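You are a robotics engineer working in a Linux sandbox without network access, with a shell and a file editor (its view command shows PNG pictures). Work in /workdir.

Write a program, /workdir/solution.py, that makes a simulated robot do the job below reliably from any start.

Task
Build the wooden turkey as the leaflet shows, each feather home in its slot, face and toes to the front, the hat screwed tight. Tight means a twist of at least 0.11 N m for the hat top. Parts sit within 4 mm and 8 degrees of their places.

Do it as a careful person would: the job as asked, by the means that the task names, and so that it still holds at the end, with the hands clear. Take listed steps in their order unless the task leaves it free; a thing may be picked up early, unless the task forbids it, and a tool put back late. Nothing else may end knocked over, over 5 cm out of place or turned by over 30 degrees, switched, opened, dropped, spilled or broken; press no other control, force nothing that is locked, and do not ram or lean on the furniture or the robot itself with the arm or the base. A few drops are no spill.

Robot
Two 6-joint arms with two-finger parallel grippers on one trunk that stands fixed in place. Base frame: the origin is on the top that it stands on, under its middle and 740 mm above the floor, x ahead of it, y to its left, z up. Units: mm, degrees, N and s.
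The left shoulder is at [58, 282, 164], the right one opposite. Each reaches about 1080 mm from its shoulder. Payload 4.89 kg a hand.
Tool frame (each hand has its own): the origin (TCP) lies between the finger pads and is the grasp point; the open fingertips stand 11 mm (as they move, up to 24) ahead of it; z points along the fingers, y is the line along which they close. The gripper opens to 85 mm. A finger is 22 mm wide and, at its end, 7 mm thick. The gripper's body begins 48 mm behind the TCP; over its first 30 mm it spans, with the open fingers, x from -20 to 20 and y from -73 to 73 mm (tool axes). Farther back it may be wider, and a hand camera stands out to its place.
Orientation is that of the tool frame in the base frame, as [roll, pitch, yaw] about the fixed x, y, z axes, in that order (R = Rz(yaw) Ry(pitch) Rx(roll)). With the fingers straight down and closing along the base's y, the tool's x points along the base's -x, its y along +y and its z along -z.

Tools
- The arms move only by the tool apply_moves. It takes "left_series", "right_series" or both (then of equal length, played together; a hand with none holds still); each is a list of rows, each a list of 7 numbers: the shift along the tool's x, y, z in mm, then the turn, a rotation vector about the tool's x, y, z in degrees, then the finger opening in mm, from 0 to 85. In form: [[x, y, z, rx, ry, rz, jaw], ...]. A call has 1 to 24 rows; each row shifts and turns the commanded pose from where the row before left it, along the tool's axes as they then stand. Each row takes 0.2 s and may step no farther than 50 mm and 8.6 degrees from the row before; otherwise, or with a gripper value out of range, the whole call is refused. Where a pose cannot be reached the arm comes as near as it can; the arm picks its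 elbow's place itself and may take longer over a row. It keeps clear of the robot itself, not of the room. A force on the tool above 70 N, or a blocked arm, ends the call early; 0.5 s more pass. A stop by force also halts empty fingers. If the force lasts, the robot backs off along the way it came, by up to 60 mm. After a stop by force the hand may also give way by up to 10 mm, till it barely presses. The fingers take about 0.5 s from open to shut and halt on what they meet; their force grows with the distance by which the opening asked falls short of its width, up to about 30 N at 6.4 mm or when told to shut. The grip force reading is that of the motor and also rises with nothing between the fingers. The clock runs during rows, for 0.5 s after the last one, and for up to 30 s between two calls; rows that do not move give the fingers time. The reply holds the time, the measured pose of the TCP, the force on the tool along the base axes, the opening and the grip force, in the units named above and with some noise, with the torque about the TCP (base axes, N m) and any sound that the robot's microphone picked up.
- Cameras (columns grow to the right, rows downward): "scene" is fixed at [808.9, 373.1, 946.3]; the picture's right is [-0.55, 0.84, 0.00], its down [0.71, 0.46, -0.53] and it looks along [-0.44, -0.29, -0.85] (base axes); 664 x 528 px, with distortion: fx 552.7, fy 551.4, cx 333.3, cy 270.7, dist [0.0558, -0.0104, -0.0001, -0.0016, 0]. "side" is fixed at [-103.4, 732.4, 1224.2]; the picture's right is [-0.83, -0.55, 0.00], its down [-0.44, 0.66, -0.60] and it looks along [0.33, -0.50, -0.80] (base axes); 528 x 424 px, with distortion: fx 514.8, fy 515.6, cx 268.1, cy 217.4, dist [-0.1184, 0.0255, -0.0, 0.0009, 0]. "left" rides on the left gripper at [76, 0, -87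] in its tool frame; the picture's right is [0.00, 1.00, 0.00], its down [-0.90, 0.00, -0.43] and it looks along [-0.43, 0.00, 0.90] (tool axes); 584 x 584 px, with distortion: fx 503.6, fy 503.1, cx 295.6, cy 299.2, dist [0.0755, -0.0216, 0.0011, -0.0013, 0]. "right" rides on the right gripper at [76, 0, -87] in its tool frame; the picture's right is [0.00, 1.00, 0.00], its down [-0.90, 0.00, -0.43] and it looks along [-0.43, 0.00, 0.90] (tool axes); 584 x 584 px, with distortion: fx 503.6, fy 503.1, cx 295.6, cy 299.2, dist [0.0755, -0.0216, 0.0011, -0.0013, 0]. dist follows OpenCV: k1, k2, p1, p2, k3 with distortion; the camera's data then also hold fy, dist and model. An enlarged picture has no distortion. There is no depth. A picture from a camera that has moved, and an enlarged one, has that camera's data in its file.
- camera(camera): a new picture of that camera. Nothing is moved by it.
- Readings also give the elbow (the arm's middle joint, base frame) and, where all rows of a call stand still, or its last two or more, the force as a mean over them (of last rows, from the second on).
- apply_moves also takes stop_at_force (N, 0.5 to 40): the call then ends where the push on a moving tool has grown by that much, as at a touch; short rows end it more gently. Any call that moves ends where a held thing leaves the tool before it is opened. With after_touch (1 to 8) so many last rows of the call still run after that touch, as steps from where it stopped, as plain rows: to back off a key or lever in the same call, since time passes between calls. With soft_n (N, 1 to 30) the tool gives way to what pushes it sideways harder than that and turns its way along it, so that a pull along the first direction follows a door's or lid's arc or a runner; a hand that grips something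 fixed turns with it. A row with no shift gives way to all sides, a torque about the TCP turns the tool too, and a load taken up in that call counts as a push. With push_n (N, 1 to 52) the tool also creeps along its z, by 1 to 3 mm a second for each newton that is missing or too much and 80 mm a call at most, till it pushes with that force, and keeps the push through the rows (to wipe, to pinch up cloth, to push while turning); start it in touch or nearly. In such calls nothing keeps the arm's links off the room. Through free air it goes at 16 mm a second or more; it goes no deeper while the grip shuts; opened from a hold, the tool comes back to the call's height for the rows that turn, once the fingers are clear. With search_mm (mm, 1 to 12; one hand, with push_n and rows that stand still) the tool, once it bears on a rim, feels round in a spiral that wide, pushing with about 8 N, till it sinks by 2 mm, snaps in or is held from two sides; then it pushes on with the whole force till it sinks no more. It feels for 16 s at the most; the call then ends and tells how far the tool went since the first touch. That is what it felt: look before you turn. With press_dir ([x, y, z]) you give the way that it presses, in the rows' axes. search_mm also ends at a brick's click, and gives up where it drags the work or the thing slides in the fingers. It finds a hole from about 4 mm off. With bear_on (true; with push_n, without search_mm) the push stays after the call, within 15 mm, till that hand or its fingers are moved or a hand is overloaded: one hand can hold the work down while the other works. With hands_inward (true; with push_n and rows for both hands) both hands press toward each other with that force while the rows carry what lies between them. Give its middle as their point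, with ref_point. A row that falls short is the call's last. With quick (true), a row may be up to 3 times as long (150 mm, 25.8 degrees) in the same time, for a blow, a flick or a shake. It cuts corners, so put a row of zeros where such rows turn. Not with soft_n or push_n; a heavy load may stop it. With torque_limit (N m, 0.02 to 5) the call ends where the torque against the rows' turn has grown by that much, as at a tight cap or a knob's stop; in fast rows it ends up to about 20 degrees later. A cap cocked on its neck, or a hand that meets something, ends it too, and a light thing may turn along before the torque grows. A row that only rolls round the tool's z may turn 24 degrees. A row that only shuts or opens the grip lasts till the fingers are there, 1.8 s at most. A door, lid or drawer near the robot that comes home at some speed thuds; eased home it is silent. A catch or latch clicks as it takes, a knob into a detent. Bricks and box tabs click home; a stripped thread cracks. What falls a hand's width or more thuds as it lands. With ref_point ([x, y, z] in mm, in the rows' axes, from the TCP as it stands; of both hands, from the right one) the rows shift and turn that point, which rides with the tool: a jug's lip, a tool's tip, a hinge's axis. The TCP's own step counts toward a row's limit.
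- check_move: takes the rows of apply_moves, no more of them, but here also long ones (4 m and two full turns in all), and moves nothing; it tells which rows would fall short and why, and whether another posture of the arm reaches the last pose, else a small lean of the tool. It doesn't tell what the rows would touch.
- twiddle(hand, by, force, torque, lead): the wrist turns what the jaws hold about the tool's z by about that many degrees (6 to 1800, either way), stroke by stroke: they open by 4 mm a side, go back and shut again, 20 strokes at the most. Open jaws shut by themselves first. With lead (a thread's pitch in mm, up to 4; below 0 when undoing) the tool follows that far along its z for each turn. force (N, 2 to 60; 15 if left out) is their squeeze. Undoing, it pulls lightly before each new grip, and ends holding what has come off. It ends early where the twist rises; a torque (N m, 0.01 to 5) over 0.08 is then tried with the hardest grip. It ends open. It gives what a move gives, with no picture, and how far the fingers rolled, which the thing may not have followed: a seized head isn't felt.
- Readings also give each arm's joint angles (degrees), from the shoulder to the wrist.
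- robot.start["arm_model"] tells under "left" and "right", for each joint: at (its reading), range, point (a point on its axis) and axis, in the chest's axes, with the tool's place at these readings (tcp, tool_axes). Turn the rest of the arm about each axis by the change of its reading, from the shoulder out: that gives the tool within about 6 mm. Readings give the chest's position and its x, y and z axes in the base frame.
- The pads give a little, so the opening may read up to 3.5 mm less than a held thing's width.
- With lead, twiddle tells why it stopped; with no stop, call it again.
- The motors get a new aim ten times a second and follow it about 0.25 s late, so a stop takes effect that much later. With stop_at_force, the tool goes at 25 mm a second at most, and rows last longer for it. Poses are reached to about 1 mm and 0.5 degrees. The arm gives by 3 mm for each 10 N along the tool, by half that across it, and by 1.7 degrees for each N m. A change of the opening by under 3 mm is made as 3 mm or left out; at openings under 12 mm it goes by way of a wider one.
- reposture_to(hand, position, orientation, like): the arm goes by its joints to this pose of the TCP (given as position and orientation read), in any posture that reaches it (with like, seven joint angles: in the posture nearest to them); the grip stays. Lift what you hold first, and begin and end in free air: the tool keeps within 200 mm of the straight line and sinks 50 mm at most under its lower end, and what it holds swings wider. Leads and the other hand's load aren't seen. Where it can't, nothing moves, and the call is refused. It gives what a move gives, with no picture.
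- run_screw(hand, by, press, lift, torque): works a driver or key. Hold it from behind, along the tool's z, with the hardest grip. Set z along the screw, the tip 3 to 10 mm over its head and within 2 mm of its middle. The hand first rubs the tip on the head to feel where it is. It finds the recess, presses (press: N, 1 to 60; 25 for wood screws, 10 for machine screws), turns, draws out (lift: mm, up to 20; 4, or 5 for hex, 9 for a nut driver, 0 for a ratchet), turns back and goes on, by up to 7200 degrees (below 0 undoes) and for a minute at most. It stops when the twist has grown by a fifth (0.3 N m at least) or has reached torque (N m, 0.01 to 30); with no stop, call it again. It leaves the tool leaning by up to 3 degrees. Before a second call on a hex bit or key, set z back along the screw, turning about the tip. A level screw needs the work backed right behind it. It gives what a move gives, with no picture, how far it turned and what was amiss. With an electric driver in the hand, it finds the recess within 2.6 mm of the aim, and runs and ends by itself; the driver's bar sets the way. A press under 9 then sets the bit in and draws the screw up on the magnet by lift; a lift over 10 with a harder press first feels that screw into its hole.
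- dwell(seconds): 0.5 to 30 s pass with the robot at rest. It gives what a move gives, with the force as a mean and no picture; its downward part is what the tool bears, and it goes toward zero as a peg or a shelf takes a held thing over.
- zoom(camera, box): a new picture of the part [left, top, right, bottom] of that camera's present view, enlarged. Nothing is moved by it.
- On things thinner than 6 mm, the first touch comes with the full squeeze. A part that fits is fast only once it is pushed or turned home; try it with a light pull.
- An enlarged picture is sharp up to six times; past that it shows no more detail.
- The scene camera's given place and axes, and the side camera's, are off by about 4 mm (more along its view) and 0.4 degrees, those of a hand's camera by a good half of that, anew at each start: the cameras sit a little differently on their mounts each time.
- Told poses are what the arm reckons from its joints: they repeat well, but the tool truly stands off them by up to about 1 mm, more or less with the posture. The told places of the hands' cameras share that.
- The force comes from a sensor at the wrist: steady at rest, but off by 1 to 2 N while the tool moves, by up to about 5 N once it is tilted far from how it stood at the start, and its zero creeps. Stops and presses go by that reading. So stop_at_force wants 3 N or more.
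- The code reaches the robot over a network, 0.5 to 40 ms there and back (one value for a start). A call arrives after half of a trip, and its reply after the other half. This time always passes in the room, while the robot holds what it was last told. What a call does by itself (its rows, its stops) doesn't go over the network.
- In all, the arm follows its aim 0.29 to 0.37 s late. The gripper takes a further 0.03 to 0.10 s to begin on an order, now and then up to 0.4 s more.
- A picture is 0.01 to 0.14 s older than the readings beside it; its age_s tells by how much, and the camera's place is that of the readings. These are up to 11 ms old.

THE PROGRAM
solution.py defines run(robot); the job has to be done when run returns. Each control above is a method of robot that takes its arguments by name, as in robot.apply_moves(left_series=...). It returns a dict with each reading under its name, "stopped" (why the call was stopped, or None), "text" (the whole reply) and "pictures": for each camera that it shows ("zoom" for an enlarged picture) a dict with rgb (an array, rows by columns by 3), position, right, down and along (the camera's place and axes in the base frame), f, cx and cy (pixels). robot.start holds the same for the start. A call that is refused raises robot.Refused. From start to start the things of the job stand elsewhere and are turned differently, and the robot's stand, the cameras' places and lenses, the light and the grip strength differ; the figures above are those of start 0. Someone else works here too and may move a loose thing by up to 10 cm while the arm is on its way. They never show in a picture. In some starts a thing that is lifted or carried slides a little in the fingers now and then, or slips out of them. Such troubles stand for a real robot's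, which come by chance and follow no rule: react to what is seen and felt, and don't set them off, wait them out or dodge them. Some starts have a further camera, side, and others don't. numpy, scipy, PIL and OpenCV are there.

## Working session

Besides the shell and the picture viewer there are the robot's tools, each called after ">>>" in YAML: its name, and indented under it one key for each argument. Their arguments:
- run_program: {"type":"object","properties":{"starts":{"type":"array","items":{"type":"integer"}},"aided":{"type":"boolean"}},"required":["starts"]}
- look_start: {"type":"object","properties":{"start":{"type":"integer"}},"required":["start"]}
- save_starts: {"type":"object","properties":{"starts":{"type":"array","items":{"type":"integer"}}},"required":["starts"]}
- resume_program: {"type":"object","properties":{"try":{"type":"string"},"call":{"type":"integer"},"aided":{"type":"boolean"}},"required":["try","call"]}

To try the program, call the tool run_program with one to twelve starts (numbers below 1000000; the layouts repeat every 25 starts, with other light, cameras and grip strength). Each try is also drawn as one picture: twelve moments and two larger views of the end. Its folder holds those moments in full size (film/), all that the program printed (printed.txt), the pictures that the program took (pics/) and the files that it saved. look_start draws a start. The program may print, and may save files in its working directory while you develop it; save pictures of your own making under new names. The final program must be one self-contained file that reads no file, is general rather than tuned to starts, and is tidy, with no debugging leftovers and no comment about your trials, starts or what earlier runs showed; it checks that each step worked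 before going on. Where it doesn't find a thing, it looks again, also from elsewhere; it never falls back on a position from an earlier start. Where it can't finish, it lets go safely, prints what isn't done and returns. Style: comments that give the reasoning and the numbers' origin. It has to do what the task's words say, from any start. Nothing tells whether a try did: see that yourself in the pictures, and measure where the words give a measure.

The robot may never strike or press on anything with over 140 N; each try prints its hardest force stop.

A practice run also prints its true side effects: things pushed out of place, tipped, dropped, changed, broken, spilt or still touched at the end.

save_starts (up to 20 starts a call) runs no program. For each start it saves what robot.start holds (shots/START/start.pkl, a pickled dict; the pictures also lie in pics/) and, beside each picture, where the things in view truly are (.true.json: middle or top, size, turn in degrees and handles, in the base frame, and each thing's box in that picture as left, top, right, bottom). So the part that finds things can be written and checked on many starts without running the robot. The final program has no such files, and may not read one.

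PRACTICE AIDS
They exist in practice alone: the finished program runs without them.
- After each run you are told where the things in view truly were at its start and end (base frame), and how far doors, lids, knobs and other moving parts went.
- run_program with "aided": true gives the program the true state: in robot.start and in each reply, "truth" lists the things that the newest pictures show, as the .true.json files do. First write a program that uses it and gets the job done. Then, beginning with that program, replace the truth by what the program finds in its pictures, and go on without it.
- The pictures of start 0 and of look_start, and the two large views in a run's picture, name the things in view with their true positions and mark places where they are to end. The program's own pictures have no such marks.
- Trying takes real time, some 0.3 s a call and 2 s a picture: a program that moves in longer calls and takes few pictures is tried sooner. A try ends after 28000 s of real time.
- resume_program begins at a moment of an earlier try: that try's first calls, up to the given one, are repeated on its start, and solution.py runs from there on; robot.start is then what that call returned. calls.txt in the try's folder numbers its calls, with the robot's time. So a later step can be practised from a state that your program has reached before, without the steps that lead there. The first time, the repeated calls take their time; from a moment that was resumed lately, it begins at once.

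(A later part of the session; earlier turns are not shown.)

```bash
cd /workdir && cat src/g_clear.py; cat resume22.py
```

```text
# ---------------------------------------------------------------- keeping clear

FAR = 30.0  # distances are not reckoned beyond this
ON_THE_WAY = (16.0, 6.0)  # kept free between places, as the arm lags; the less only where it must be
AT_WORK = 1.5  # kept free on the slow, straight way to a grip or a seat
LEVERS = np.radians([750, 750, 550, 350, 350, 150])  # mm of the hand for a degree of each joint
# Beyond the table's far edge stand chairs, whose backs come as near as x = 750 and as high as z = 285.
CHAIRS = (Shape([block((740, 1200), (-900, 900), (-50, 290))], pitch=500.0), np.eye(4))
# An idle arm stands upright with its hand high, turned to wherever it is out of the way.
PARKED = [np.array([heading, lean, 50.0 - lean, 90.0, 90.0, 0.0])
          for lean in (-5.0, -25.0) for heading in (0, -25, 25, -50, 50, -75, 75, -100, 100)]
SHOULDER_SWEEP = np.vstack([arm_balls(hand, [[heading, 0, 90, 90, 90, 0] for heading in range(-100, 101, 5)])[0][:, 4]
                            for hand in HANDS])


def robot_balls(hand, joints):
    """Balls round an arm and its hand, as wide as the robot keeps off itself, and the tool's poses."""
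    balls, tools = arm_balls(hand, joints)
    return np.concatenate([balls + PADDING, hand_balls(tools)], 1), tools


def ball_gap(a, b):
    """The least distance between two sets of balls, for each posture."""
    squares = (np.sum(a[..., :3] ** 2, -1)[..., None] + np.sum(b[..., :3] ** 2, -1)[..., None, :]
               - 2 * a[..., :3] @ b[..., :3].swapaxes(-1, -2))
    return (np.sqrt(abs(squares)) - a[..., 3, None] - b[..., None, :, 3]).min((-1, -2))


@lru_cache(None)
def shape_lumps(shape):
    return lumped(surface_points(shape.corners, 8.0))


class Room:
    """All that one arm has to keep clear of: things as (shape, pose), and the robot itself."""

    def __init__(self, hand, obstacles, idle_joints=None):
        self.hand = hand
        self.shapes, poses = zip(CHAIRS, *obstacles)
        self.backs = np.array([inv(pose) for pose in poses])
        self.lows, self.highs = (np.array([getattr(shape, end) for shape in self.shapes])[:, None]
                                 for end in ("low", "high"))
        self.fixed = np.vstack([MAST, PEDESTALS[other(hand)]])
        if idle_joints is not None:
            self.fixed = np.vstack([self.fixed, robot_balls(other(hand), idle_joints)[0][0]])

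    def slack(self, joints, lumps, load=NO_LUMPS):
        """For each posture, the least distance to anything.

        lumps are the gripper's surface and load the held thing's, both in the tool frame."""
        balls, tools = robot_balls(self.hand, joints)
        lumps = np.vstack([load, lumps])
        middles = lumps.mean(1)
        bounds = with_radii(placed(tools, middles), np.linalg.norm(lumps - middles[:, None], axis=2).max(1))
        balls = np.concatenate([balls, bounds[:, :len(load)]], 1)
        own = [ball_gap(balls, self.fixed), ball_gap(balls[:, WRIST_BALL - 5:], PEDESTALS[self.hand]),
               ball_gap(balls[:, WRIST_BALL + 5:], balls[:, :ELBOW_BALL]),
               ball_gap(balls[:, HAND_BALL:], balls[:, ELBOW_BALL:WRIST_BALL])]
        links = balls[:, :HAND_BALL] - PADDING + BULGE
        lowest = (tools[:, 2, :3] @ lumps.reshape(-1, 3).T).min(1) + tools[:, 2, 3]
        # The fingertips may come right down to the table.
        slack = np.min([lowest + AT_WORK, (links[..., 2] - links[..., 3]).min(1), np.min(own, 0) - SELF_MARGIN], 0)
        slack = np.minimum(slack, np.minimum(4 * (wrist_ahead(joints) - LEAST_AHEAD), FAR))
        # Only what comes near a thing's bounding box is looked at closely.
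        bounds = np.concatenate([bounds, links], 1)
        local = placed(self.backs, bounds[..., :3].reshape(-1, 3))
        boxed = np.linalg.norm(local - np.clip(local, self.lows, self.highs), axis=2) - bounds[..., 3].ravel()
        boxed = boxed.reshape(-1, *bounds.shape[:2])
        for index in np.argsort(boxed.min((1, 2))):
            shape, back = self.shapes[index], self.backs[index]
            posture, ball = np.nonzero(boxed[index] < slack[:, None])
            if len(ball):
                near = bounds[posture, ball]
                distance = shape.distance(apply(back, near[:, :3])) - near[:, 3]
                fine = (ball < len(lumps)) & (distance < slack[posture])
                poses = back @ tools[posture[fine]]
                points = lumps[ball[fine]] @ poses[:, :3, :3].swapaxes(1, 2) + poses[:, None, :3, 3]
                distance[fine] = shape.distance(points).min(1)
                np.minimum.at(slack, posture, distance)
        return slack


def travel(change):
    """Roughly how far the hand goes for a change of the joints."""
    return np.linalg.norm(change * LEVERS, axis=-1)


def route(room, trail, goal, lumps, load, margin, spreads, dice):
    """Postures from the trail's last one to goal with ways between them that are free by the margin, or None.

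    It is the shortest way over a set of way points, which grows by random ones for each of the spreads
    (degrees); only the legs of the way that is shortest so far are checked."""
    start = trail[-1]
    ends = np.array([start, goal])
    at_ends = room.slack(ends, lumps, load)
    if at_ends[1] < 0:
        return None

    def is_free(postures):
        # Near an end that lies in a tight place, the margin grows from what it is there.
        need = (at_ends - 1 + (margin / 50) ** 2 * travel(postures[:, None] - ends)).min(1)
        return room.slack(postures, lumps, load) >= np.minimum(need, margin)

    def leg_is_free(a, b):
        postures = np.linspace(a, b, 2 + int(travel(b - a) / 14))
        return all(is_free(postures[first::4]).all() for first in (2, 0, 1, 3) if first < len(postures))

    tools = forward(room.hand, ends)[1]
    fresh = [inverse(room.hand, shift(z=up) @ tool) for tool in tools for up in (50, 110, 200, 320)]
    fresh += [inverse(room.hand, tool @ shift(z=-back)) for tool in tools for back in (60, 140)]
    # From a tight place, the way by which the arm came may be the only one out.
    fresh = [posture for posture in fresh if posture is not None] + trail[:-1]
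    nodes, known = ends, {}
    for spread in spreads:
        fresh += [np.r_[a[0], b[1:]] for a in ends for b in (*ends, PARKED[0], (a + PARKED[0]) / 2)]
        fresh += list(start + np.outer(dice.uniform(-0.1, 1.1, 30), goal - start)
                      + dice.normal([0, -0.6, -0.4, 0, 0, 0], 1, (30, 6)) * spread)
        fresh = np.unique(np.clip(fresh, JOINT_LOW, JOINT_HIGH), axis=0)
        nodes, fresh = np.vstack([nodes, fresh[is_free(fresh)]]), []
        costs = travel(nodes[:, None] - nodes) + 60  # each halt costs some time
        for (a, b), free in known.items():
            costs[a, b] = costs[a, b] if free else 0
        for _ in range(120):
            before = dijkstra(costs, indices=1, return_predecessors=True)[1]
            way = [0]
            while before[way[-1]] >= 0:
                way.append(before[way[-1]])
            if way == [0]:
                break
            for a, b in zip(way, way[1:]):
                if (a, b) not in known:
                    known[a, b] = known[b, a] = leg_is_free(nodes[a], nodes[b])
                if not known[a, b]:
                    costs[a, b] = costs[b, a] = 0
                    break
            else:
                return nodes[way]
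    return None
RESUME=(340,b'\x80\x04\x95G2\x00\x00\x00\x00\x00\x00}\x94(\x8c\x06things\x94]\x94((\x8c\x05stand\x94\x8c\x16numpy._core.multiarray\x94\x8c\x0c_reconstruct\x94\x93\x94\x8c\x05numpy\x94\x8c\x07ndarray\x94\x93\x94K\x00\x85\x94C\x01b\x94\x87\x94R\x94(K\x01K\x04K\x04\x86\x94h\x07\x8c\x05dtype\x94\x93\x94\x8c\x02f8\x94\x89\x88\x87\x94R\x94(K\x03\x8c\x01<\x94NNNJ\xff\xff\xff\xffJ\xff\xff\xff\xffK\x00t\x94b\x89C\x80c\xa4q5m\x98l?\xce\xdc29\xf3\xff\xef?\x00\x00\x00\x00\x00\x00\x00\x00\x00\x00\x00\x00\x00(s@\xce\xdc29\xf3\xff\xef\xbfc\xa4q5m\x98l?\x00\x00\x00\x00\x00\x00\x00\x00\x00\x00\x00\x00\x00 W@\x00\x00\x00\x00\x00\x00\x00\x00\x00\x00\x00\x00\x00\x00\x00\x00\x00\x00\x00\x00\x00\x00\xf0?\x00\x00\x00\x00\x00\x00\x00\x00\x00\x00\x00\x00\x00\x00\x00\x00\x00\x00\x00\x00\x00\x00\x00\x00\x00\x00\x00\x00\x00\x00\x00\x00\x00\x00\x00\x00\x00\x00\xf0?\x94t\x94bNN\x89t\x94(\x8c\tlong rack\x94h\x06h\tK\x00\x85\x94h\x0b\x87\x94R\x94(K\x01K\x04K\x04\x86\x94h\x10\x8c\x02f8\x94\x89\x88\x87\x94R\x94(K\x03h\x14NNNJ\xff\xff\xff\xffJ\xff\xff\xff\xffK\x00t\x94b\x89C\x80k\xd6\xb1x\xfb\x92\xc6\xbfe4\x1ez\x98\x7f\xef?\x00\x00\x00\x00\x00\x00\x00\x00\xbd\x06\x8c\x99\xfd\xdct@e4\x1ez\x98\x7f\xef\xbfk\xd6\xb1x\xfb\x92\xc6\xbf\x00\x00\x00\x00\x00\x00\x00\x00"\xfai\xd0Q~x@\x00\x00\x00\x00\x00\x00\x00\x00\x00\x00\x00\x00\x00\x00\x00\x00\xff\xff\xff\xff\xff\xff\xef?\x00\x00\x00\x00\x00\x00\x00\x00\x00\x00\x00\x00\x00\x00\x00\x00\x00\x00\x00\x00\x00\x00\x00\x00\x00\x00\x00\x00\x00\x00\x00\x00\x00\x00\x00\x00\x00\x00\xf0?\x94t\x94bNN\x89t\x94(\x8c\nshort rack\x94h\x06h\tK\x00\x85\x94h\x0b\x87\x94R\x94(K\x01K\x04K\x04\x86\x94h \x89C\x80*xe*\x9f/\xc4?\x819\xfa_}\x99\xef\xbf\x00\x00\x00\x00\x00\x00\x00\x00\x80\x1d\xb6\xabn\xd5u@\x819\xfa_}\x99\xef?*xe*\x9f/\xc4?\x00\x00\x00\x00\x00\x00\x00\x00/|g\x82\xb6\xe1`\xc0\x00\x00\x00\x00\x00\x00\x00\x00\x00\x00\x00\x00\x00\x00\x00\x00\x00\x00\x00\x00\x00\x00\xf0?\x00\x00\x00\x00\x00\x00\x00\x00\x00\x00\x00\x00\x00\x00\x00\x00\x00\x00\x00\x00\x00\x00\x00\x00\x00\x00\x00\x00\x00\x00\x00\x00\x00\x00\x00\x00\x00\x00\xf0?\x94t\x94bNN\x89t\x94(\x8c\x0bcolour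 card\x94h\x06h\tK\x00\x85\x94h\x0b\x87\x94R\x94(K\x01K\x04K\x04\x86\x94h \x89C\x80H\xd8\xf8\xe2b\xc0\xef?\xde\xf9\xef\xc1^\xd7\xbf?\x00\x00\x00\x00\x00\x00\x00\x00\xb4\xc8\xe9\xbb\xe5n\x80@\xde\xf9\xef\xc1^\xd7\xbf\xbfH\xd8\xf8\xe2b\xc0\xef?\x00\x00\x00\x00\x00\x00\x00\x00\xf8d\xf0!\x8bou@\x00\x00\x00\x00\x00\x00\x00\x00\x00\x00\x00\x00\x00\x00\x00\x00\x00\x00\x00\x00\x00\x00\xf0?\x00\x00\x00\x00\x00\x00\xf0\xbf\x00\x00\x00\x00\x00\x00\x00\x00\x00\x00\x00\x00\x00\x00\x00\x00\x00\x00\x00\x00\x00\x00\x00\x00\x00\x00\x00\x00\x00\x00\xf0?\x94t\x94bNN\x89t\x94(\x8c\x07leaflet\x94h\x06h\tK\x00\x85\x94h\x0b\x87\x94R\x94(K\x01K\x04K\x04\x86\x94h \x89C\x80B@]\xaa\xa9\xfe\xef?\xdd\x1f\x973d\x80\x92?\x00\x00\x00\x00\x00\x00\x00\x00Ro8\xc9\xfd\xe6~@\xdd\x1f\x973d\x80\x92\xbfB@]\xaa\xa9\xfe\xef?\x00\x00\x00\x00\x00\x00\x00\x00\xca\xdd\xe14\xb7\x15p\xc0\x00\x00\x00\x00\x00\x00\x00\x00\x00\x00\x00\x00\x00\x00\x00\x00\x00\x00\x00\x00\x00\x00\xf0?\x00\x00\x00\x00\x00\x00\xf0\xbf\x00\x00\x00\x00\x00\x00\x00\x00\x00\x00\x00\x00\x00\x00\x00\x00\x00\x00\x00\x00\x00\x00\x00\x00\x00\x00\x00\x00\x00\x00\xf0?\x94t\x94bNN\x89t\x94(\x8c\x04feet\x94h\x06h\tK\x00\x85\x94h\x0b\x87\x94R\x94(K\x01K\x04K\x04\x86\x94h \x89C\x80\xfd\xff\xff\xff\xff\xff\xef?\x00\xee#u\xb7p\xaa;\x00\x00\x00\x00\x00\x00\x00\x00\x00\x00\x00\x00\x00\x00\x00\x00\x00\xee#u\xb7p\xaa;\xfe\xff\xff\xff\xff\xff\xef?\x00\x00\x00\x00\x00\x00\x00\x00\xf8\xff\xff\xff\xff\x7fE\xc0\x00\x00\x00\x00\x00\x00\x00\x00\x00\x00\x00\x00\x00\x00\x00\x00\xfc\xff\xff\xff\xff\xff\xef?\xfe\xff\xff\xff\xff\xff3@\x00\x00\x00\x00\x00\x00\x00\x00\x00\x00\x00\x00\x00\x00\x00\x00\x00\x00\x00\x00\x00\x00\x00\x00\x00\x00\x00\x00\x00\x00\xf0?\x94t\x94bK\x00h=\x89t\x94(\x8c\x04body\x94h\x06h\tK\x00\x85\x94h\x0b\x87\x94R\x94(K\x01K\x04K\x04\x86\x94h \x89C\x80\x00\x00\x00\x00\x00\x00\xf0\xbf\xd6\x9aH\x1bD\xaa\xa1\xbc\x00\x00\x00\x00\x00\x00\x00\x00\x00\x00\x00\x00\x00\x00\x00\x00\xb6\xcc\x99\xfe\x84\xd5\xa1<\x00\x00\x00\x00\x00\x00\xf0\xbf\x00\x00\x00\x00\x00\x00\x00\x00\xf8\xff\xff\xff\xff\x7fE\xc0\x00\x00\x00\x00\x00\x00\x00\x00\x00\x00\x00\x00\x00\x00\x00\x00\x00\x00\x00\x00\x00\x00\xf0?\x00\x00\x00\x00\x00\x00>@\x00\x00\x00\x00\x00\x00\x00\x00\x00\x00\x00\x00\x00\x00\x00\x00\x00\x00\x00\x00\x00\x00\x00\x00\x00\x00\x00\x00\x00\x00\xf0?\x94t\x94bK\x00hE\x89t\x94(\x8c\x05wings\x94h\x06h\tK\x00\x85\x94h\x0b\x87\x94R\x94(K\x01K\x04K\x04\x86\x94h\x13\x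89C\x80\xfb\xff\xff\xff\xff\xff\xef?\x00\x00\x00\x00\x00\x00\x00\x00\x00\x00\x00\x00\x00\x00\x00\x00\x00\x00\x00\x00\x00\xc0l@\x00\x00\x00\x00\x00\x00\x00\x00\x1d\x16<R\xb7\x91\xe4\xbf8P\xcf\xa2o\x83\xe8\xbf\x00\x00\x00\x00\x00\x00Y@\x00\x00\x00\x00\x00\x00\x00\x008P\xcf\xa2o\x83\xe8?\x1d\x16<R\xb7\x91\xe4\xbf"jJ\xe9\t\xcaD@\x00\x00\x00\x00\x00\x00\x00\x00\x00\x00\x00\x00\x00\x00\x00\x00\x00\x00\x00\x00\x00\x00\x00\x00\x00\x00\x00\x00\x00\x00\xf0?\x94t\x94bNN\x88t\x94(\x8c\x04head\x94h\x06h\tK\x00\x85\x94h\x0b\x87\x94R\x94(K\x01K\x04K\x04\x86\x94h \x89C\x80\xb9Q\xa6\xef\xfe_\xdc\xbf2b\xa2\xc1\xd9\xae\xec?\x00\x00\x00\x00\x00\x00\x00\x00O-\xaa`\x93\x07Z@2b\xa2\xc1\xd9\xae\xec\xbf\xb9Q\xa6\xef\xfe_\xdc\xbf\x00\x00\x00\x00\x00\x00\x00\x00\xef9\x19\xe5\xd0\x0ca\xc0\x00\x00\x00\x00\x00\x00\x00\x00\x00\x00\x00\x00\x00\x00\x00\x00\x00\x00\x00\x00\x00\x00\xf0?\x00\x00\x00\x00\x00\x00\x00\x00\x00\x00\x00\x00\x00\x00\x00\x00\x00\x00\x00\x00\x00\x00\x00\x00\x00\x00\x00\x00\x00\x00\x00\x00\x00\x00\x00\x00\x00\x00\xf0?\x94t\x94bNN\x89t\x94(\x8c\x04brim\x94h\x06h\tK\x00\x85\x94h\x0b\x87\x94R\x94(K\x01K\x04K\x04\x86\x94h \x89C\x80!\x08\t\xb5\xeb\xff\xef?\t\x02\x99\x06\xdc\x04r\xbf\x00\x00\x00\x00\x00\x00\x00\x00\x10\x15+\xfc\xc28Y@\t\x02\x99\x06\xdc\x04r?!\x08\t\xb5\xeb\xff\xef?\x00\x00\x00\x00\x00\x00\x00\x00@\x10\xb6Y\xcf:r@\x00\x00\x00\x00\x00\x00\x00\x00\x00\x00\x00\x00\x00\x00\x00\x00\x00\x00\x00\x00\x00\x00\xf0?\x00\x00\x00\x00\x00\x00\x00\x00\x00\x00\x00\x00\x00\x00\x00\x00\x00\x00\x00\x00\x00\x00\x00\x00\x00\x00\x00\x00\x00\x00\x00\x00\x00\x00\x00\x00\x00\x00\xf0?\x94t\x94bNN\x89t\x94(\x8c\x03hat\x94h\x06h\tK\x00\x85\x94h\x0b\x87\x94R\x94(K\x01K\x04K\x04\x86\x94h \x89C\x80\x15v\x8c\xac%\xda\xee?an\xf7\xed\xda\xfc\xd0\xbf\x00\x00\x00\x00\x00\x00\x00\x00\xfd\xa5t\xee\xe8i{@an\xf7\xed\xda\xfc\xd0?\x15v\x8c\xac%\xda\xee?\x00\x00\x00\x00\x00\x00\x00\x00\x8c\x9dZ\x8d\x89\tu\xc0\x00\x00\x00\x00\x00\x00\x00\x00\x00\x00\x00\x00\x00\x00\x00\x00\x00\x00\x00\x00\x00\x00\xf0?\x00\x00\x00\x00\x00\x00\x00\x00\x00\x00\x00\x00\x00\x00\x00\x00\x00\x00\x00\x00\x00\x00\x00\x00\x00\x00\x00\x00\x00\x00\x00\x00\x00\x00\x00\x00\x00\x00\xf0?\x94t\x94bNN\x89t\x94(\x8c\x06collar\x94h\x06h\tK\x00\x85\x94h\x0b\x87\x94R\x94(K\x01K\x04K\x04\x86\x94h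 \x89C\x80\xa7+t,-[\xe9?\x18o78Y\x85\xe3\xbf\x00\x00\x00\x00\x00\x00\x00\x00\xd0\xdeO.\xf9+{@\x18o78Y\x85\xe3?\xa7+t,-[\xe9?\x00\x00\x00\x00\x00\x00\x00\x00(\xfe\xa8$\xe3\x00l@\x00\x00\x00\x00\x00\x00\x00\x00\x00\x00\x00\x00\x00\x00\x00\x00\x00\x00\x00\x00\x00\x00\xf0?\x00\x00\x00\x00\x00\x00\x00\x00\x00\x00\x00\x00\x00\x00\x00\x00\x00\x00\x00\x00\x00\x00\x00\x00\x00\x00\x00\x00\x00\x00\x00\x00\x00\x00\x00\x00\x00\x00\xf0?\x94t\x94bNN\x89t\x94(\x8c\x13long orange feather\x94h\x06h\tK\x00\x85\x94h\x0b\x87\x94R\x94(K\x01K\x04K\x04\x86\x94h \x89C\x80\xa8\xf4\x97\x9bw\xe3\xe9\xbfzk\x12b\xa7\x8a\x9c\xbc^Zu\x04#\xcf\xe2?\x8e\x07\xb0\x86\xb46<@:yB+\xd4\xa2\xa1<\x00\x00\x00\x00\x00\x00\xf0\xbf|\x17\xcb\xa0\xb1\x1f*<\x00\x00\x00\x00\x00\x80O@^Zu\x04#\xcf\xe2?\xddJ\n(g\xbf\x94<\xa8\xf4\x97\x9bw\xe3\xe9?~\xf7\xb1\xb4\x99jM@\x00\x00\x00\x00\x00\x00\x00\x00\x00\x00\x0< truncated 14101 characters >d8?\x94\x86\x94R\x94uK\x11}\x94(h\xf1h\xf3h\x13C\x08\xbbb\xf4\xf1D\x04<@\x94\x86\x94R\x94h\xf7h\xf3h\x13C\x08\xc52\xfbtYB.@\x94\x86\x94R\x94h\xfbh\xf3h\x13C\x08\x86&G\x94\x11\x02\x02@\x94\x86\x94R\x94h\xffh\xf3h\x13C\x08\x1c\xfa\x96j\xd4\x84\xed?\x94\x86\x94R\x94j\x03\x01\x00\x00h\xf3h\x13C\x08S\xade\xdf;:\xbd?\x94\x86\x94R\x94j\x07\x01\x00\x00h\xf3h\x13C\x08j^Vz\x99\xb9\xc6?\x94\x86\x94R\x94j\x0b\x01\x00\x00h\xf3h\x13C\x08s\xda\x17L\xb6;\xb8?\x94\x86\x94R\x94j\x0f\x01\x00\x00h\xf3h\x13C\x08\xab+\x0cM\xcb\x9f\xd1?\x94\x86\x94R\x94j\x13\x01\x00\x00h\xf3h\x13C\x083\xf3\x14\xae\xf2\x8fs@\x94\x86\x94R\x94h=h\xf3h\x13C\x08,\x13\xd4\xba\x9e{2@\x94\x86\x94R\x94j\x1a\x01\x00\x00h\xf3h\x13C\x08G\xa3u\x97\xb0:\xc6?\x94\x86\x94R\x94j\x1e\x01\x00\x00h\xf3h\x13C\x08\xc8\xabo\x82\xdbX\x16@\x94\x86\x94R\x94j"\x01\x00\x00h\xf3h\x13C\x08\x81\xac\xa8"\x9c\x00\x05@\x94\x86\x94R\x94j&\x01\x00\x00h\xf3h\x13C\x08\xa6\x89A\xd8O\x03\xfc?\x94\x86\x94R\x94j*\x01\x00\x00h\xf3h\x13C\x08*\xee\x8f\x81"\x11+@\x94\x86\x94R\x94j.\x01\x00\x00h\xf3h\x13C\x08U/\xe4\x15\xed\x99\x8a@\x94\x86\x94R\x94j2\x01\x00\x00h\xf3h\x13C\x08\x85ZI\xde\xc6.\x00@\x94\x86\x94R\x94j6\x01\x00\x00h\xf3h\x13C\x08\xb0A@\xaa\x12\xb7\xed?\x94\x86\x94R\x94j:\x01\x00\x00h\xf3h\x13C\x08T\x15i\x0by@\xe9?\x94\x86\x94R\x94j>\x01\x00\x00h\xf3h\x13C\x08\xa6\xb5\xeb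]\xd4v\xf4?\x94\x86\x94R\x94uK\x12}\x94(h\xf1h\xf3h\x13C\x08\x0fj\xc0\xb9u\\/@\x94\x86\x94R\x94h\xf7h\xf3h\x13C\x08\xeb\x1e\xee\xac\xd5Y"@\x94\x86\x94R\x94h\xfbh\xf3h\x13C\x08p\xe41\xeb\x01A\xeb?\x94\x86\x94R\x94h\xffh\xf3h\x13C\x08\x16\x13\xce\x15$0\xd6?\x94\x86\x94R\x94j\x03\x01\x00\x00h\xf3h\x13C\x08\x81\xdc\xf0\xcfh\xe2\xb0?\x94\x86\x94R\x94j\x07\x01\x00\x00h\xf3h\x13C\x08/\x1a=\x0b$\xb9\xbb?\x94\x86\x94R\x94j\x0b\x01\x00\x00h\xf3h\x13C\x08F\x0b\xa6\x08\xe8\x86\xad?\x94\x86\x94R\x94j\x0f\x01\x00\x00h\xf3h\x13C\x08\xb4%\x94F\xa5\x8c\xc2?\x94\x86\x94R\x94j\x13\x01\x00\x00h\xf3h\x13C\x08cR\x81u\xf6\x13l@\x94\x86\x94R\x94h=h\xf3h\x13C\x08\xe9\xf9\x95\x05\x08\xc0&@\x94\x86\x94R\x94j\x1a\x01\x00\x00h\xf3h\x13C\x08J\xc84~\x06j\xbb?\x94\x86\x94R\x94j\x1e\x01\x00\x00h\xf3h\x13C\x08;\xb5\xfb\xe8\xee\xc2\xfd?\x94\x86\x94R\x94j"\x01\x00\x00h\xf3h\x13C\x08\x9b\x80\xa6)\x97\xdb\xf8?\x94\x86\x94R\x94j&\x01\x00\x00h\xf3h\x13C\x08\rF>O\xfd\x80\xf0?\x94\x86\x94R\x94j*\x01\x00\x00h\xf3h\x13C\x08( \xd5\x9b\x8c*!@\x94\x86\x94R\x94j.\x01\x00\x00h\xf3h\x13C\x08\xa3.\xe3\xc8=k}@\x94\x86\x94R\x94j2\x01\x00\x00h\xf3h\x13C\x08\xbf\xd0\x07ee\xae\xf4?\x94\x86\x94R\x94j6\x01\x00\x00h\xf3h\x13C\x08d\xb1\xa5\xf9\x83=\xe2?\x94\x86\x94R\x94j:\x01\x00\x00h\xf3h\x13C\x08\x03\x81Wb\xadg\xe0?\x94\x86\x94R\x94j>\x01\x00\x00h\xf3h\x13C\x08\xbd\xb5^o\xa6\xfc\xe8?\x94\x86\x94R\x94uK\x13}\x94(h\xf1h\xf3h\x13C\x08\xb6\x11{^b\xffC@\x94\x86\x94R\x94h\xf7h\xf3h\x13C\x08\x14\x92Y 6,Y@\x94\x86\x94R\x94h\xfbh\xf3h\x13C\x087\xd1$8\xab\xa4K@\x94\x86\x94R\x94h\xffh\xf3h\x13C\x08\xc7\x1a\xd3\x86\x07\xf3J@\x94\x86\x94R\x94j\x03\x01\x00\x00h\xf3h\x13C\x08\x8e\xa3Es\xb9\xe4/@\x94\x86\x94R\x94j\x07\x01\x00\x00h\xf3h\x13C\x08\xc6s\xed\x13Y\x03x@\x94\x86\x94R\x94j\x0b\x01\x00\x00h\xf3h\x13C\x08|\xdd\xa8\xb8\x14\xaba@\x94\x86\x94R\x94j\x0f\x01\x00\x00h\xf3h\x13C\x08\xca\x1b\xbe\xafL\x835@\x94\x86\x94R\x94j\x13\x01\x00\x00h\xf3h\x13C\x08W\x0e[v\x12dO@\x94\x86\x94R\x94h=h\xf3h\x13C\x08Nz\x04\xe0?lA@\x94\x86\x94R\x94j\x1a\x01\x00\x00h\xf3h\x13C\x080lf\xe7\xd3\x90w@\x94\x86\x94R\x94j\x1e\x01\x00\x00h\xf3h\x13C\x08>\xe3Z\xfcz9=@\x94\x86\x94R\x94j"\x01\x00\x00h\xf3h\x13C\x08\x1a\x1dT\xffU\x88q@\x94\x86\x94R\x94j&\x01\x00\x00h\xf3h\x13C\x08\xbc<4\x8c\xc3\xd75@\x94\x86\x94R\x94j*\x01\x00\x00h\xf3h\x13C\x08LbG\xc4f\xabF@\x94\x86\x94R\x94j.\x01\x00\x00h\xf3h\x13C\x08m\xc1\x95T;\x99E@\x94\x86\x94R\x94j2\x01\x00\x00h\xf3h\x13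C\x08X5\x8f\x0fj\xf09@\x94\x86\x94R\x94j6\x01\x00\x00h\xf3h\x13C\x08\x82V@\x03%g2@\x94\x86\x94R\x94j:\x01\x00\x00h\xf3h\x13C\x08C\xe30\x1cR\xd7\x83@\x94\x86\x94R\x94j>\x01\x00\x00h\xf3h\x13C\x08\xab_\xecCM\xf60@\x94\x86\x94R\x94uK\x14}\x94(h\xf1h\xf3h\x13C\x08\xf6<@\xaam<\xf1?\x94\x86\x94R\x94h\xf7h\xf3h\x13C\x08p\x86\x02\x98\xd8\xf3\xf2?\x94\x86\x94R\x94h\xfbh\xf3h\x13C\x08\x8f\xdf\xb1\x85BW\xf4?\x94\x86\x94R\x94h\xffh\xf3h\x13C\x08F\xcb\xbaP\xa2h\xf0?\x94\x86\x94R\x94j\x03\x01\x00\x00h\xf3h\x13C\x08\x1a\xaa\n\xc9\xb6\x99\xca?\x94\x86\x94R\x94j\x07\x01\x00\x00h\xf3h\x13C\x08\x0f(\x03EF\xd5\xc5?\x94\x86\x94R\x94j\x0b\x01\x00\x00h\xf3h\x13C\x08TN\xdb\x85\x04\x87\xc0?\x94\x86\x94R\x94j\x0f\x01\x00\x00h\xf3h\x13C\x08\xce\x07\xc3\x88V\xf8\xca?\x94\x86\x94R\x94j\x13\x01\x00\x00h\xf3h\x13C\x08n\x82f\xa4\xfd\xf5\xee?\x94\x86\x94R\x94h=h\xf3h\x13C\x08\xda\xcd\xf4\xa14\xb6\xf3?\x94\x86\x94R\x94j\x1a\x01\x00\x00h\xf3h\x13C\x08\xee\xb3\xb3\xab\xf7J\xc4?\x94\x86\x94R\x94j\x1e\x01\x00\x00h\xf3h\x13C\x08K\x15\x95\xd9\x94\x0f\xf0?\x94\x86\x94R\x94j"\x01\x00\x00h\xf3h\x13C\x08D-R<\xbf\xf5\xf1?\x94\x86\x94R\x94j&\x01\x00\x00h\xf3h\x13C\x08\x13\xa7ez\x07\x9b\x04@\x94\x86\x94R\x94j*\x01\x00\x00h\xf3h\x13C\x08\xdb>\xd8K\xa5i\xf2?\x94\x86\x94R\x94j.\x01\x00\x00h\xf3h\x13C\x08\x08I\x01\n\xc1\x11\xf6?\x94\x86\x94R\x94j2\x01\x00\x00h\xf3h\x13C\x08\x9aw\xc1\xd8m[\xf3?\x94\x86\x94R\x94j6\x01\x00\x00h\xf3h\x13C\x08H|\xd9K\xfc\x18l@\x94\x86\x94R\x94j:\x01\x00\x00h\xf3h\x13C\x08\x16\x8eY\xce\x95\xc4\xd3?\x94\x86\x94R\x94j>\x01\x00\x00h\xf3h\x13C\x08\xc2Zr8l\x05\xf3?\x94\x86\x94R\x94uK\x15}\x94(h\xf1h\xf3h\x13C\x08\xbc\x9d\x83\xf9\xc7\xa6\x15@\x94\x86\x94R\x94h\xf7h\xf3h\x13C\x08\xc5\xa8\x907f\xde\x0f@\x94\x86\x94R\x94h\xfbh\xf3h\x13C\x08`\xb2@\xb6\xa8\x0b\x07@\x94\x86\x94R\x94h\xffh\xf3h\x13C\x08 w\xd8\x18\xb9\xa9\xfe?\x94\x86\x94R\x94j\x03\x01\x00\x00h\xf3h\x13C\x08\xb2U\xd3\x8bt\n\xef?\x94\x86\x94R\x94j\x07\x01\x00\x00h\xf3h\x13C\x08\xbd7\x81X\xba9\xee?\x94\x86\x94R\x94j\x0b\x01\x00\x00h\xf3h\x13C\x08(\xc8\'A\xe42\xe7?\x94\x86\x94R\x94j\x0f\x01\x00\x00h\xf3h\x13C\x08\x99\x07\x0b\x0bc<\xf1?\x94\x86\x94R\x94j\x13\x01\x00\x00h\xf3h\x13C\x08\xaaa\xa3X\x81\xec\x13@\x94\x86\x94R\x94h=h\xf3h\x13C\x08\xe3s\xc0\x960\'\x1a@\x94\x86\x94R\x94j\x1a\x01\x00\x00h\xf3h\x13C\x088\xfc\xd7<\x7f%\xed?\x94\x86\x94R\x94j\x1e\x01\x00\x00h\xf3h\x13C\x08\xacC\xc9!3\x18\r@\x94\x86\x94R\x94j"\x01\x00\x00h\xf3h\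x13C\x08\xadZs\xe2\xdc\x07\x06@\x94\x86\x94R\x94j&\x01\x00\x00h\xf3h\x13C\x08\xc0\x9d\xbb\xb18\xbd\x13@\x94\x86\x94R\x94j*\x01\x00\x00h\xf3h\x13C\x08\xffsr}\x13>\x18@\x94\x86\x94R\x94j.\x01\x00\x00h\xf3h\x13C\x08\'\xc3(3\xa0\xb8\x1a@\x94\x86\x94R\x94j2\x01\x00\x00h\xf3h\x13C\x08\xd2d\xaaEZ\x9c\x0b@\x94\x86\x94R\x94j6\x01\x00\x00h\xf3h\x13C\x08\xc7\xd8\xdb!#\xc8!@\x94\x86\x94R\x94j:\x01\x00\x00h\xf3h\x13C\x08r_\xc2\xf6.\x00\xf8?\x94\x86\x94R\x94j>\x01\x00\x00h\xf3h\x13C\x08\xf0\x1a3\xaf(\xd1\x84@\x94\x86\x94R\x94uK\x16}\x94(h\xf1h\xf3h\x13C\x08\xf77O\x82g\x11\xf0?\x94\x86\x94R\x94h\xf7h\xf3h\x13C\x08\xa2O\xa8\x12\xa4\xdb\xe4?\x94\x86\x94R\x94h\xfbh\xf3h\x13C\x08y\x86\x85\x07S\xea\xe1?\x94\x86\x94R\x94h\xffh\xf3h\x13C\x08uc\xee\xe9R\x8e\xd8?\x94\x86\x94R\x94j\x03\x01\x00\x00h\xf3h\x13C\x08~g\x9b\xe8Y\xc8\xd0?\x94\x86\x94R\x94j\x07\x01\x00\x00h\xf3h\x13C\x08`\xe9g\x92\xcc\xff\xc8?\x94\x86\x94R\x94j\x0b\x01\x00\x00h\xf3h\x13C\x08\x14kl\xda\xa7y\xc5?\x94\x86\x94R\x94j\x0f\x01\x00\x00h\xf3h\x13C\x08ZS\xc3\x14P\xde\xc9?\x94\x86\x94R\x94j\x13\x01\x00\x00h\xf3h\x13C\x08\xa8\xff\x99r\xe6\xf2\xf1?\x94\x86\x94R\x94h=h\xf3h\x13C\x08\xcb[\xec\x17\x0b\x0e\xf8?\x94\x86\x94R\x94j\x1a\x01\x00\x00h\xf3h\x13C\x08\xe0\x17\x1f\xfa\x93M\xc8?\x94\x86\x94R\x94j\x1e\x01\x00\x00h\xf3h\x13C\x08}\x08\x9b1\xa5\xfa\xe5?\x94\x86\x94R\x94j"\x01\x00\x00h\xf3h\x13C\x08%\x99\xfa\x92\x80m\xdc?\x94\x86\x94R\x94j&\x01\x00\x00h\xf3h\x13C\x082\x1523\xd4\x94\x0b@\x94\x86\x94R\x94j*\x01\x00\x00h\xf3h\x13C\x08\xf9\xea\x13\xaf1\x1b\xf6?\x94\x86\x94R\x94j.\x01\x00\x00h\xf3h\x13C\x08e\x80\x89t<@\xff?\x94\x86\x94R\x94j2\x01\x00\x00h\xf3h\x13C\x08\xf4\xf4iM\xaf\x93\xfb?\x94\x86\x94R\x94j6\x01\x00\x00h\xf3h\x13C\x08\xc6+\xb7#k\xc2t@\x94\x86\x94R\x94j:\x01\x00\x00h\xf3h\x13C\x08-\x115I\xc4\xfa\xd1?\x94\x86\x94R\x94j>\x01\x00\x00h\xf3h\x13C\x08\xac\xa2\xa7CR\x06\xfc?\x94\x86\x94R\x94uK\x17}\x94(h\xf1h\xf3h\x13C\x08F:\xd3~\xa9\xafA@\x94\x86\x94R\x94h\xf7h\xf3h\x13C\x08\xd6\xb9\x9e<{uW@\x94\x86\x94R\x94h\xfbh\xf3h\x13C\x08\xdf\x0ba\xd0\xa6\xc3G@\x94\x86\x94R\x94h\xffh\xf3h\x13C\x08\xf6\x01\x7f\x9aW~G@\x94\x86\x94R\x94j\x03\x01\x00\x00h\xf3h\x13C\x08@\xe4\xaf\x8ax\x84-@\x94\x86\x94R\x94j\x07\x01\x00\x00h\xf3h\x13C\x08\x9axPi\xef\xe1u@\x94\x86\x94R\x94j\x0b\x01\x00\x00h\xf3h\x13C\x08\xfchx\xa5h\x18`@\x94\x86\x94R\x94j\x0f\x01\x00\x00h\xf3h\x13C\x08\xb4\xc0\xbfs\xf2\t4@\x94\x86\x94R\x94j\x13\x01\x00\x00h\xf3h\x13C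\x08\xa5\x81I\xbbJ\x80L@\x94\x86\x94R\x94h=h\xf3h\x13C\x08"\xaa\xf7\x8do1?@\x94\x86\x94R\x94j\x1a\x01\x00\x00h\xf3h\x13C\x08O\x08\xde\xefz9u@\x94\x86\x94R\x94j\x1e\x01\x00\x00h\xf3h\x13C\x08nIg\xf2;\xab6@\x94\x86\x94R\x94j"\x01\x00\x00h\xf3h\x13C\x08{[#\x7f@\x98p@\x94\x86\x94R\x94j&\x01\x00\x00h\xf3h\x13C\x08\x9e\xeb\x8au?\x9a3@\x94\x86\x94R\x94j*\x01\x00\x00h\xf3h\x13C\x08\xf4\x1c\x98J\'jD@\x94\x86\x94R\x94j.\x01\x00\x00h\xf3h\x13C\x08b \xed\n<\x12C@\x94\x86\x94R\x94j2\x01\x00\x00h\xf3h\x13C\x08\x83H\x1c\x1a\xefW7@\x94\x86\x94R\x94j6\x01\x00\x00h\xf3h\x13C\x08$\x0b$\x0e\x8f\x940@\x94\x86\x94R\x94j:\x01\x00\x00h\xf3h\x13C\x08k\xe2\x16\x91N\xf5\x80@\x94\x86\x94R\x94j>\x01\x00\x00h\xf3h\x13C\x08\x90\x8eL\x08\x05w.@\x94\x86\x94R\x94uK\x18}\x94(h\xf1h\xf3h\x13C\x08OFv\xbd\x02\x8a\x1c@\x94\x86\x94R\x94h\xf7h\xf3h\x13C\x08\x1fx\x9fj\x18\xb9\x15@\x94\x86\x94R\x94h\xfbh\xf3h\x13C\x08TA[\xfaH\xcb\x12@\x94\x86\x94R\x94h\xffh\xf3h\x13C\x08\xd4\xd8\xa8\xe8\xc9\xb7\x11@\x94\x86\x94R\x94j\x03\x01\x00\x00h\xf3h\x13C\x08#\xf8\x02b7\x84\x10@\x94\x86\x94R\x94j\x07\x01\x00\x00h\xf3h\x13C\x082\xe2_-\xab\xd0\xf8?\x94\x86\x94R\x94j\x0b\x01\x00\x00h\xf3h\x13C\x08\xdd\xa7-q\xb2\x1e\xf5?\x94\x86\x94R\x94j\x0f\x01\x00\x00h\xf3h\x13C\x08\r\xbc\xf4\xd0\x8dM\x08@\x94\x86\x94R\x94j\x13\x01\x00\x00h\xf3h\x13C\x08\xf4\xa4\xde\xb0c\x0c\x1a@\x94\x86\x94R\x94h=h\xf3h\x13C\x08\x9cE\x80\x11@\xa0 @\x94\x86\x94R\x94j\x1a\x01\x00\x00h\xf3h\x13C\x08\xfcx\xf5a\xf5\x9a\xf7?\x94\x86\x94R\x94j\x1e\x01\x00\x00h\xf3h\x13C\x08\x12\'V\xfe\x86\x84\x15@\x94\x86\x94R\x94j"\x01\x00\x00h\xf3h\x13C\x08\xc7!`_?\xf8\x0e@\x94\x86\x94R\x94j&\x01\x00\x00h\xf3h\x13C\x08\xce\x9c\xb3\xcb\xa3I\x1b@\x94\x86\x94R\x94j*\x01\x00\x00h\xf3h\x13C\x08\xdc\x9d\xa4\xfa\x18\xb7\x1e@\x94\x86\x94R\x94j.\x01\x00\x00h\xf3h\x13C\x08VI\xc3\xd6m\x9b @\x94\x86\x94R\x94j2\x01\x00\x00h\xf3h\x13C\x08\xeb\xe5L\xc4\xeb\x1a\x13@\x94\x86\x94R\x94j6\x01\x00\x00h\xf3h\x13C\x08\xbe\xcc\x9b\xe0\x80z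,@\x94\x86\x94R\x94j:\x01\x00\x00h\xf3h\x13C\x08\x8bSJ\xe10\x80\x01@\x94\x86\x94R\x94j>\x01\x00\x00h\xf3h\x13C\x08\xfa\xcd\x82J-\xc3\x87@\x94\x86\x94R\x94uu\x8c\x04arms\x94}\x94(\x8c\x04left\x94}\x94(\x8c\x04pose\x94h\x06h\tK\x00\x85\x94h\x0b\x87\x94R\x94(K\x01K\x04K\x04\x86\x94h \x89C\x80X\xc0g<\x80\xff\xef?4c\xf9F\x07o\x85?\xdb\xbez\xd4W\xbel\xbf\x9a\x99\x99\x99\x99Yp@\x98\x8ah\x822r\x85?VI\x9f\xf3\x89\xff\xef\xbf\x9a\xfc\x87\x82\xb8\xfe[?\xcd\xcc\xcc\xcc\xcc,W@\xc9\xa3q5m\x98l\xbf\xea_U\xa5d\x98\\\xbf\xac\xb1\x80\x07\xf0\xff\xef\xbffffffFo@\x00\x00\x00\x00\x00\x00\x00\x00\x00\x00\x00\x00\x00\x00\x00\x00\x00\x00\x00\x00\x00\x00\x00\x00\x00\x00\x00\x00\x00\x00\xf0?\x94t\x94b\x8c\x06joints\x94h\x06h\tK\x00\x85\x94h\x0b\x87\x94R\x94(K\x01K\x06\x85\x94h \x89C0\x00\x00\x00\x00\x00\x00C@\xcd\xcc\xcc\xcc\xcc\xcc0\xc033333\x93]@33333SY@\x00\x00\x00\x00\x00\x80V@\xcd\xcc\xcc\xcc\xcc\xaca\xc0\x94t\x94b\x8c\x05width\x94G@O\xa6fffff\x8c\x03jaw\x94KU\x8c\x04lens\x94h\x06h\tK\x00\x85\x94h\x0b\x87\x94R\x94(K\x01K\x04K\x04\x86\x94h \x89C\x80\xe5\xb3C\'\xff\xff\xef?w#;%\xe6@M\xbf\xd8\x92"\x15\xf7\xbd\x1a?\x82\x1eM\x94\xca[\xd2?N\xa2\xe6\x8a\xe1@M?\t\xa4\xf0)\xff\xff\xef?\x13i\x0f\xd3\xbe\x13\xf6>\xb02\xefUU[\n@\xc1\xa0\xf2L9\xbf\x1a\xbf\xabX4\xddK\xfb\xf5\xbepf\x16\xfd\xff\xff\xef?\xa0\x14\xc5\xa7\x87\x06\t@\x00\x00\x00\x00\x00\x00\x00\x00\x00\x00\x00\x00\x00\x00\x00\x00\x00\x00\x00\x00\x00\x00\x00\x00\x00\x00\x00\x00\x00\x00\xf0?\x94t\x94b\x8c\x05mount\x94h\x06h\tK\x00\x85\x94h\x0b\x87\x94R\x94(K\x01K\x04K\x04\x86\x94h \x89C\x80j\xa2\xe3r\x83\x16O\xbf\xa4\xe3\xefAe\xe4\xec\xbffla_U\x83\xdb\xbf\xcc\xcc\xcc\xcc\xcclS@"\xc1\x97\x9d\xfe\xff\xef?\xf1\xc1\xb3S\x96\x99R\xbfY\x04\xc0\x01\xf0@\'?\x00\x98\x99\x99\x99\x99\xe9\xbfjG\x8b\xc6\x9f=E\xbf\xb6\xc5\xf0yS\x83\xdb\xbfn\x18/Df\xe4\xec?\xcc\xcc\xcc\xcc\xcc\x8cU\xc0\x00\x00\x00\x00\x00\x00\x00\x00\x00\x00\x00\x00\x00\x00\x00\x00\x00\x00\x00\x00\x00\x00\x00\x00\x00\x00\x00\x00\x00\x00\xf0?\x94t\x94bj\x07\x01\x00\x00h\x06h\tK\x00\x85\x94h\x0b\x87\x94R\x94(K\x01K\x03\x85\x94h\x10\x8c\x02f4\x94\x89\x88\x87\x94R\x94(K\x03h\x14NNNJ\xff\xff\xff\xffJ\xff\xff\xff\xffK\x00t\x94b\x89C\x0c>\x96\x9d@V\xf0\x9b@\x1eA\x99@\x94t\x94b\x8c\x04load\x94N\x8c\nload_width\x94G@L\xd9\x99\x99\x99\x99\x9a\x8c\x05tries\x94K\x01\x8c\x06unsure\x94h\xf3h\x10\x8c\x02b1\x94\x89\x88\x87\x94R\x94(K\x03\x8c\x01|\x94NNNJ\xff\xff\xff\xffJ\xff\xff\xff\xffK\x00t\x94b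C\x01\x00\x94\x86\x94R\x94\x8c\x07way_out\x94Nu\x8c\x05right\x94}\x94(j"\x04\x00\x00h\x06h\tK\x00\x85\x94h\x0b\x87\x94R\x94(K\x01K\x04K\x04\x86\x94h \x89C\x80\xa1\xc5N\xed\x08\xa8\xe8\xbf\xe1\xd5>C\x18p??\xfe\xaae\x97\xc9e\xe4?33333\xe3y@\xc7\t\xa1\x85~\x08V\xbf\xd1\x02c,\xf8\xff\xef?"\xfd\xf8~Q{c\xbf33333\xcbq\xc0\xbc\x01\xb5\xfe\xc6e\xe4\xbf\xec\x9c\x9cR|\x08f\xbf\x89P)\x8b\x01\xa8\xe8\xbf33333C\x85@\x00\x00\x00\x00\x00\x00\x00\x00\x00\x00\x00\x00\x00\x00\x00\x00\x00\x00\x00\x00\x00\x00\x00\x00\x00\x00\x00\x00\x00\x00\xf0?\x94t\x94bj)\x04\x00\x00h\x06h\tK\x00\x85\x94h\x0b\x87\x94R\x94(K\x01K\x06\x85\x94h \x89C0333333\xe3?\x00\x00\x00\x00\x00\x808\xc0\x9a\x99\x99\x99\x99\x99R@\x00\x00\x00\x00\x00`V@\x00\x00\x00\x00\x00\xa0V@333333\xd3?\x94t\x94bj0\x04\x00\x00G@,\x00\x00\x00\x00\x00\x00j1\x04\x00\x00K\x0ej2\x04\x00\x00h\x06h\tK\x00\x85\x94h\x0b\x87\x94R\x94(K\x01K\x04K\x04\x86\x94h \x89C\x80\x07\xc5f\x16\xf0\xff\xef?\xf7\xee*\xb5\x87\xe6o?o\xc3\xfa5N\xc6\x1b\xbf\xb6\x07O\xbf\\\xac\xf0?\xca\xd0\xa6\x8c\x87\xe6o\xbf\xe7\xbfi\x19\xf0\xff\xef?PBG\xb1\xb9\x11\xc9>\x10\x96\x87\x81\xbe\x05\xfa\xbfQ4\x0fW\x08\xc7\x1b?&\xfdR\xe2\xa6\x9b\xc5\xbe\xc3\xf4\xfb\xfc\xff\xff\xef?\x00(\xd7\xc3\x84\xe4\xd2\xbf\x00\x00\x00\x00\x00\x00\x00\x00\x00\x00\x00\x00\x00\x00\x00\x00\x00\x00\x00\x00\x00\x00\x00\x00\x00\x00\x00\x00\x00\x00\xf0?\x94t\x94bj9\x04\x00\x00h\x06h\tK\x00\x85\x94h\x0b\x87\x94R\x94(K\x01K\x04K\x04\x86\x94h \x89C\x80\x0bU\xe0N\xdf\x8fV\xbfol*\x8f\x9a\xe3\xec\xbf\xa48R\xb4\xa3\x86\xdb\xbf\x98\x99\x99\x99\x99\xf9R@\x87\x06\x88\x89\xfd\xff\xef?\xcf\x95R\xe6\xa1\x1bY\xbf\x85:\x15*\x87D\xef>\x00\xcd\xcc\xcc\xcc\xcc\xec?\x96\x14,0\xde\tF\xbf\x12\x9d\xf4\x7f\xa1\x86\xdb\xbf\x00\xaa\xf5\xc2\x9c\xe3\xec?\x00\x00\x00\x00\x00 V\xc0\x00\x00\x00\x00\x00\x00\x00\x00\x00\x00\x00\x00\x00\x00\x00\x00\x00\x00\x00\x00\x00\x00\x00\x00\x00\x00\x00\x00\x00\x00\xf0?\x94t\x94bj\x07\x01\x00\x00h\x06h\tK\x00\x85\x94h\x0b\x87\x94R\x94(K\x01K\x03\x85\x94jF\x04\x00\x00\x89C\x0c\xf8\xa9\x98@:4\x97@\x96W\x95@\x94t\x94bjJ\x04\x00\x00NjK\x04\x00\x00G@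 \x00\x00\x00\x00\x00\x00jL\x04\x00\x00K\x01jM\x04\x00\x00jU\x04\x00\x00jV\x04\x00\x00Nuuu.')
```

```bash
cd /workdir && cat /tmp/bash_jobs.1000/cad50fc80c47/stdout | tail -n +5; kill -- -$(cat /tmp/bash_jobs.1000/cad50fc80c47/pid); wc -c st22.py; cut -c1-220 st22.py; ls runs/*start20/state0* | tail -3
```

```text
hat 1 ['lU(2.6)', 'lU(2.6)', 'lU(2.6)', 'llll']
hat 2 ['U(2.6)', 'lU(2.6)', 'lU(2.6)', 'lU(2.6)']
collar 1 ['llll', 'llll', 'llll', 'llll']
body 1 ['U(2.3)', 'U(2.6)', 'U(2.3)', 'lU(2.3)']
449 st22.py
from vw import *
import pickle
s=L(f'{RUN("51_22")}/state0353.pkl')
T=s['things']
for i,t in enumerate(T):
    if t[0]=='stand': T[i]=(t[0],on_table(306.5,92.5,-89.8),t[2],t[3],False)
    if t[0]=='wings': T[i]=(t[0],on_table(230,100)@WINGS.rests[-1],None,None,True); s['fallen'][i]=True
for a in s['arms'].values(): a['way_out']=None; a['load']=None
s['arms']['left']['jaw']=85
open('/tmp/resume.py','w').write('RESUME=(340,%r)\n'%pickle.dumps(s))ls: cannot access 'runs/*start20/state0*': No such file or directory
```

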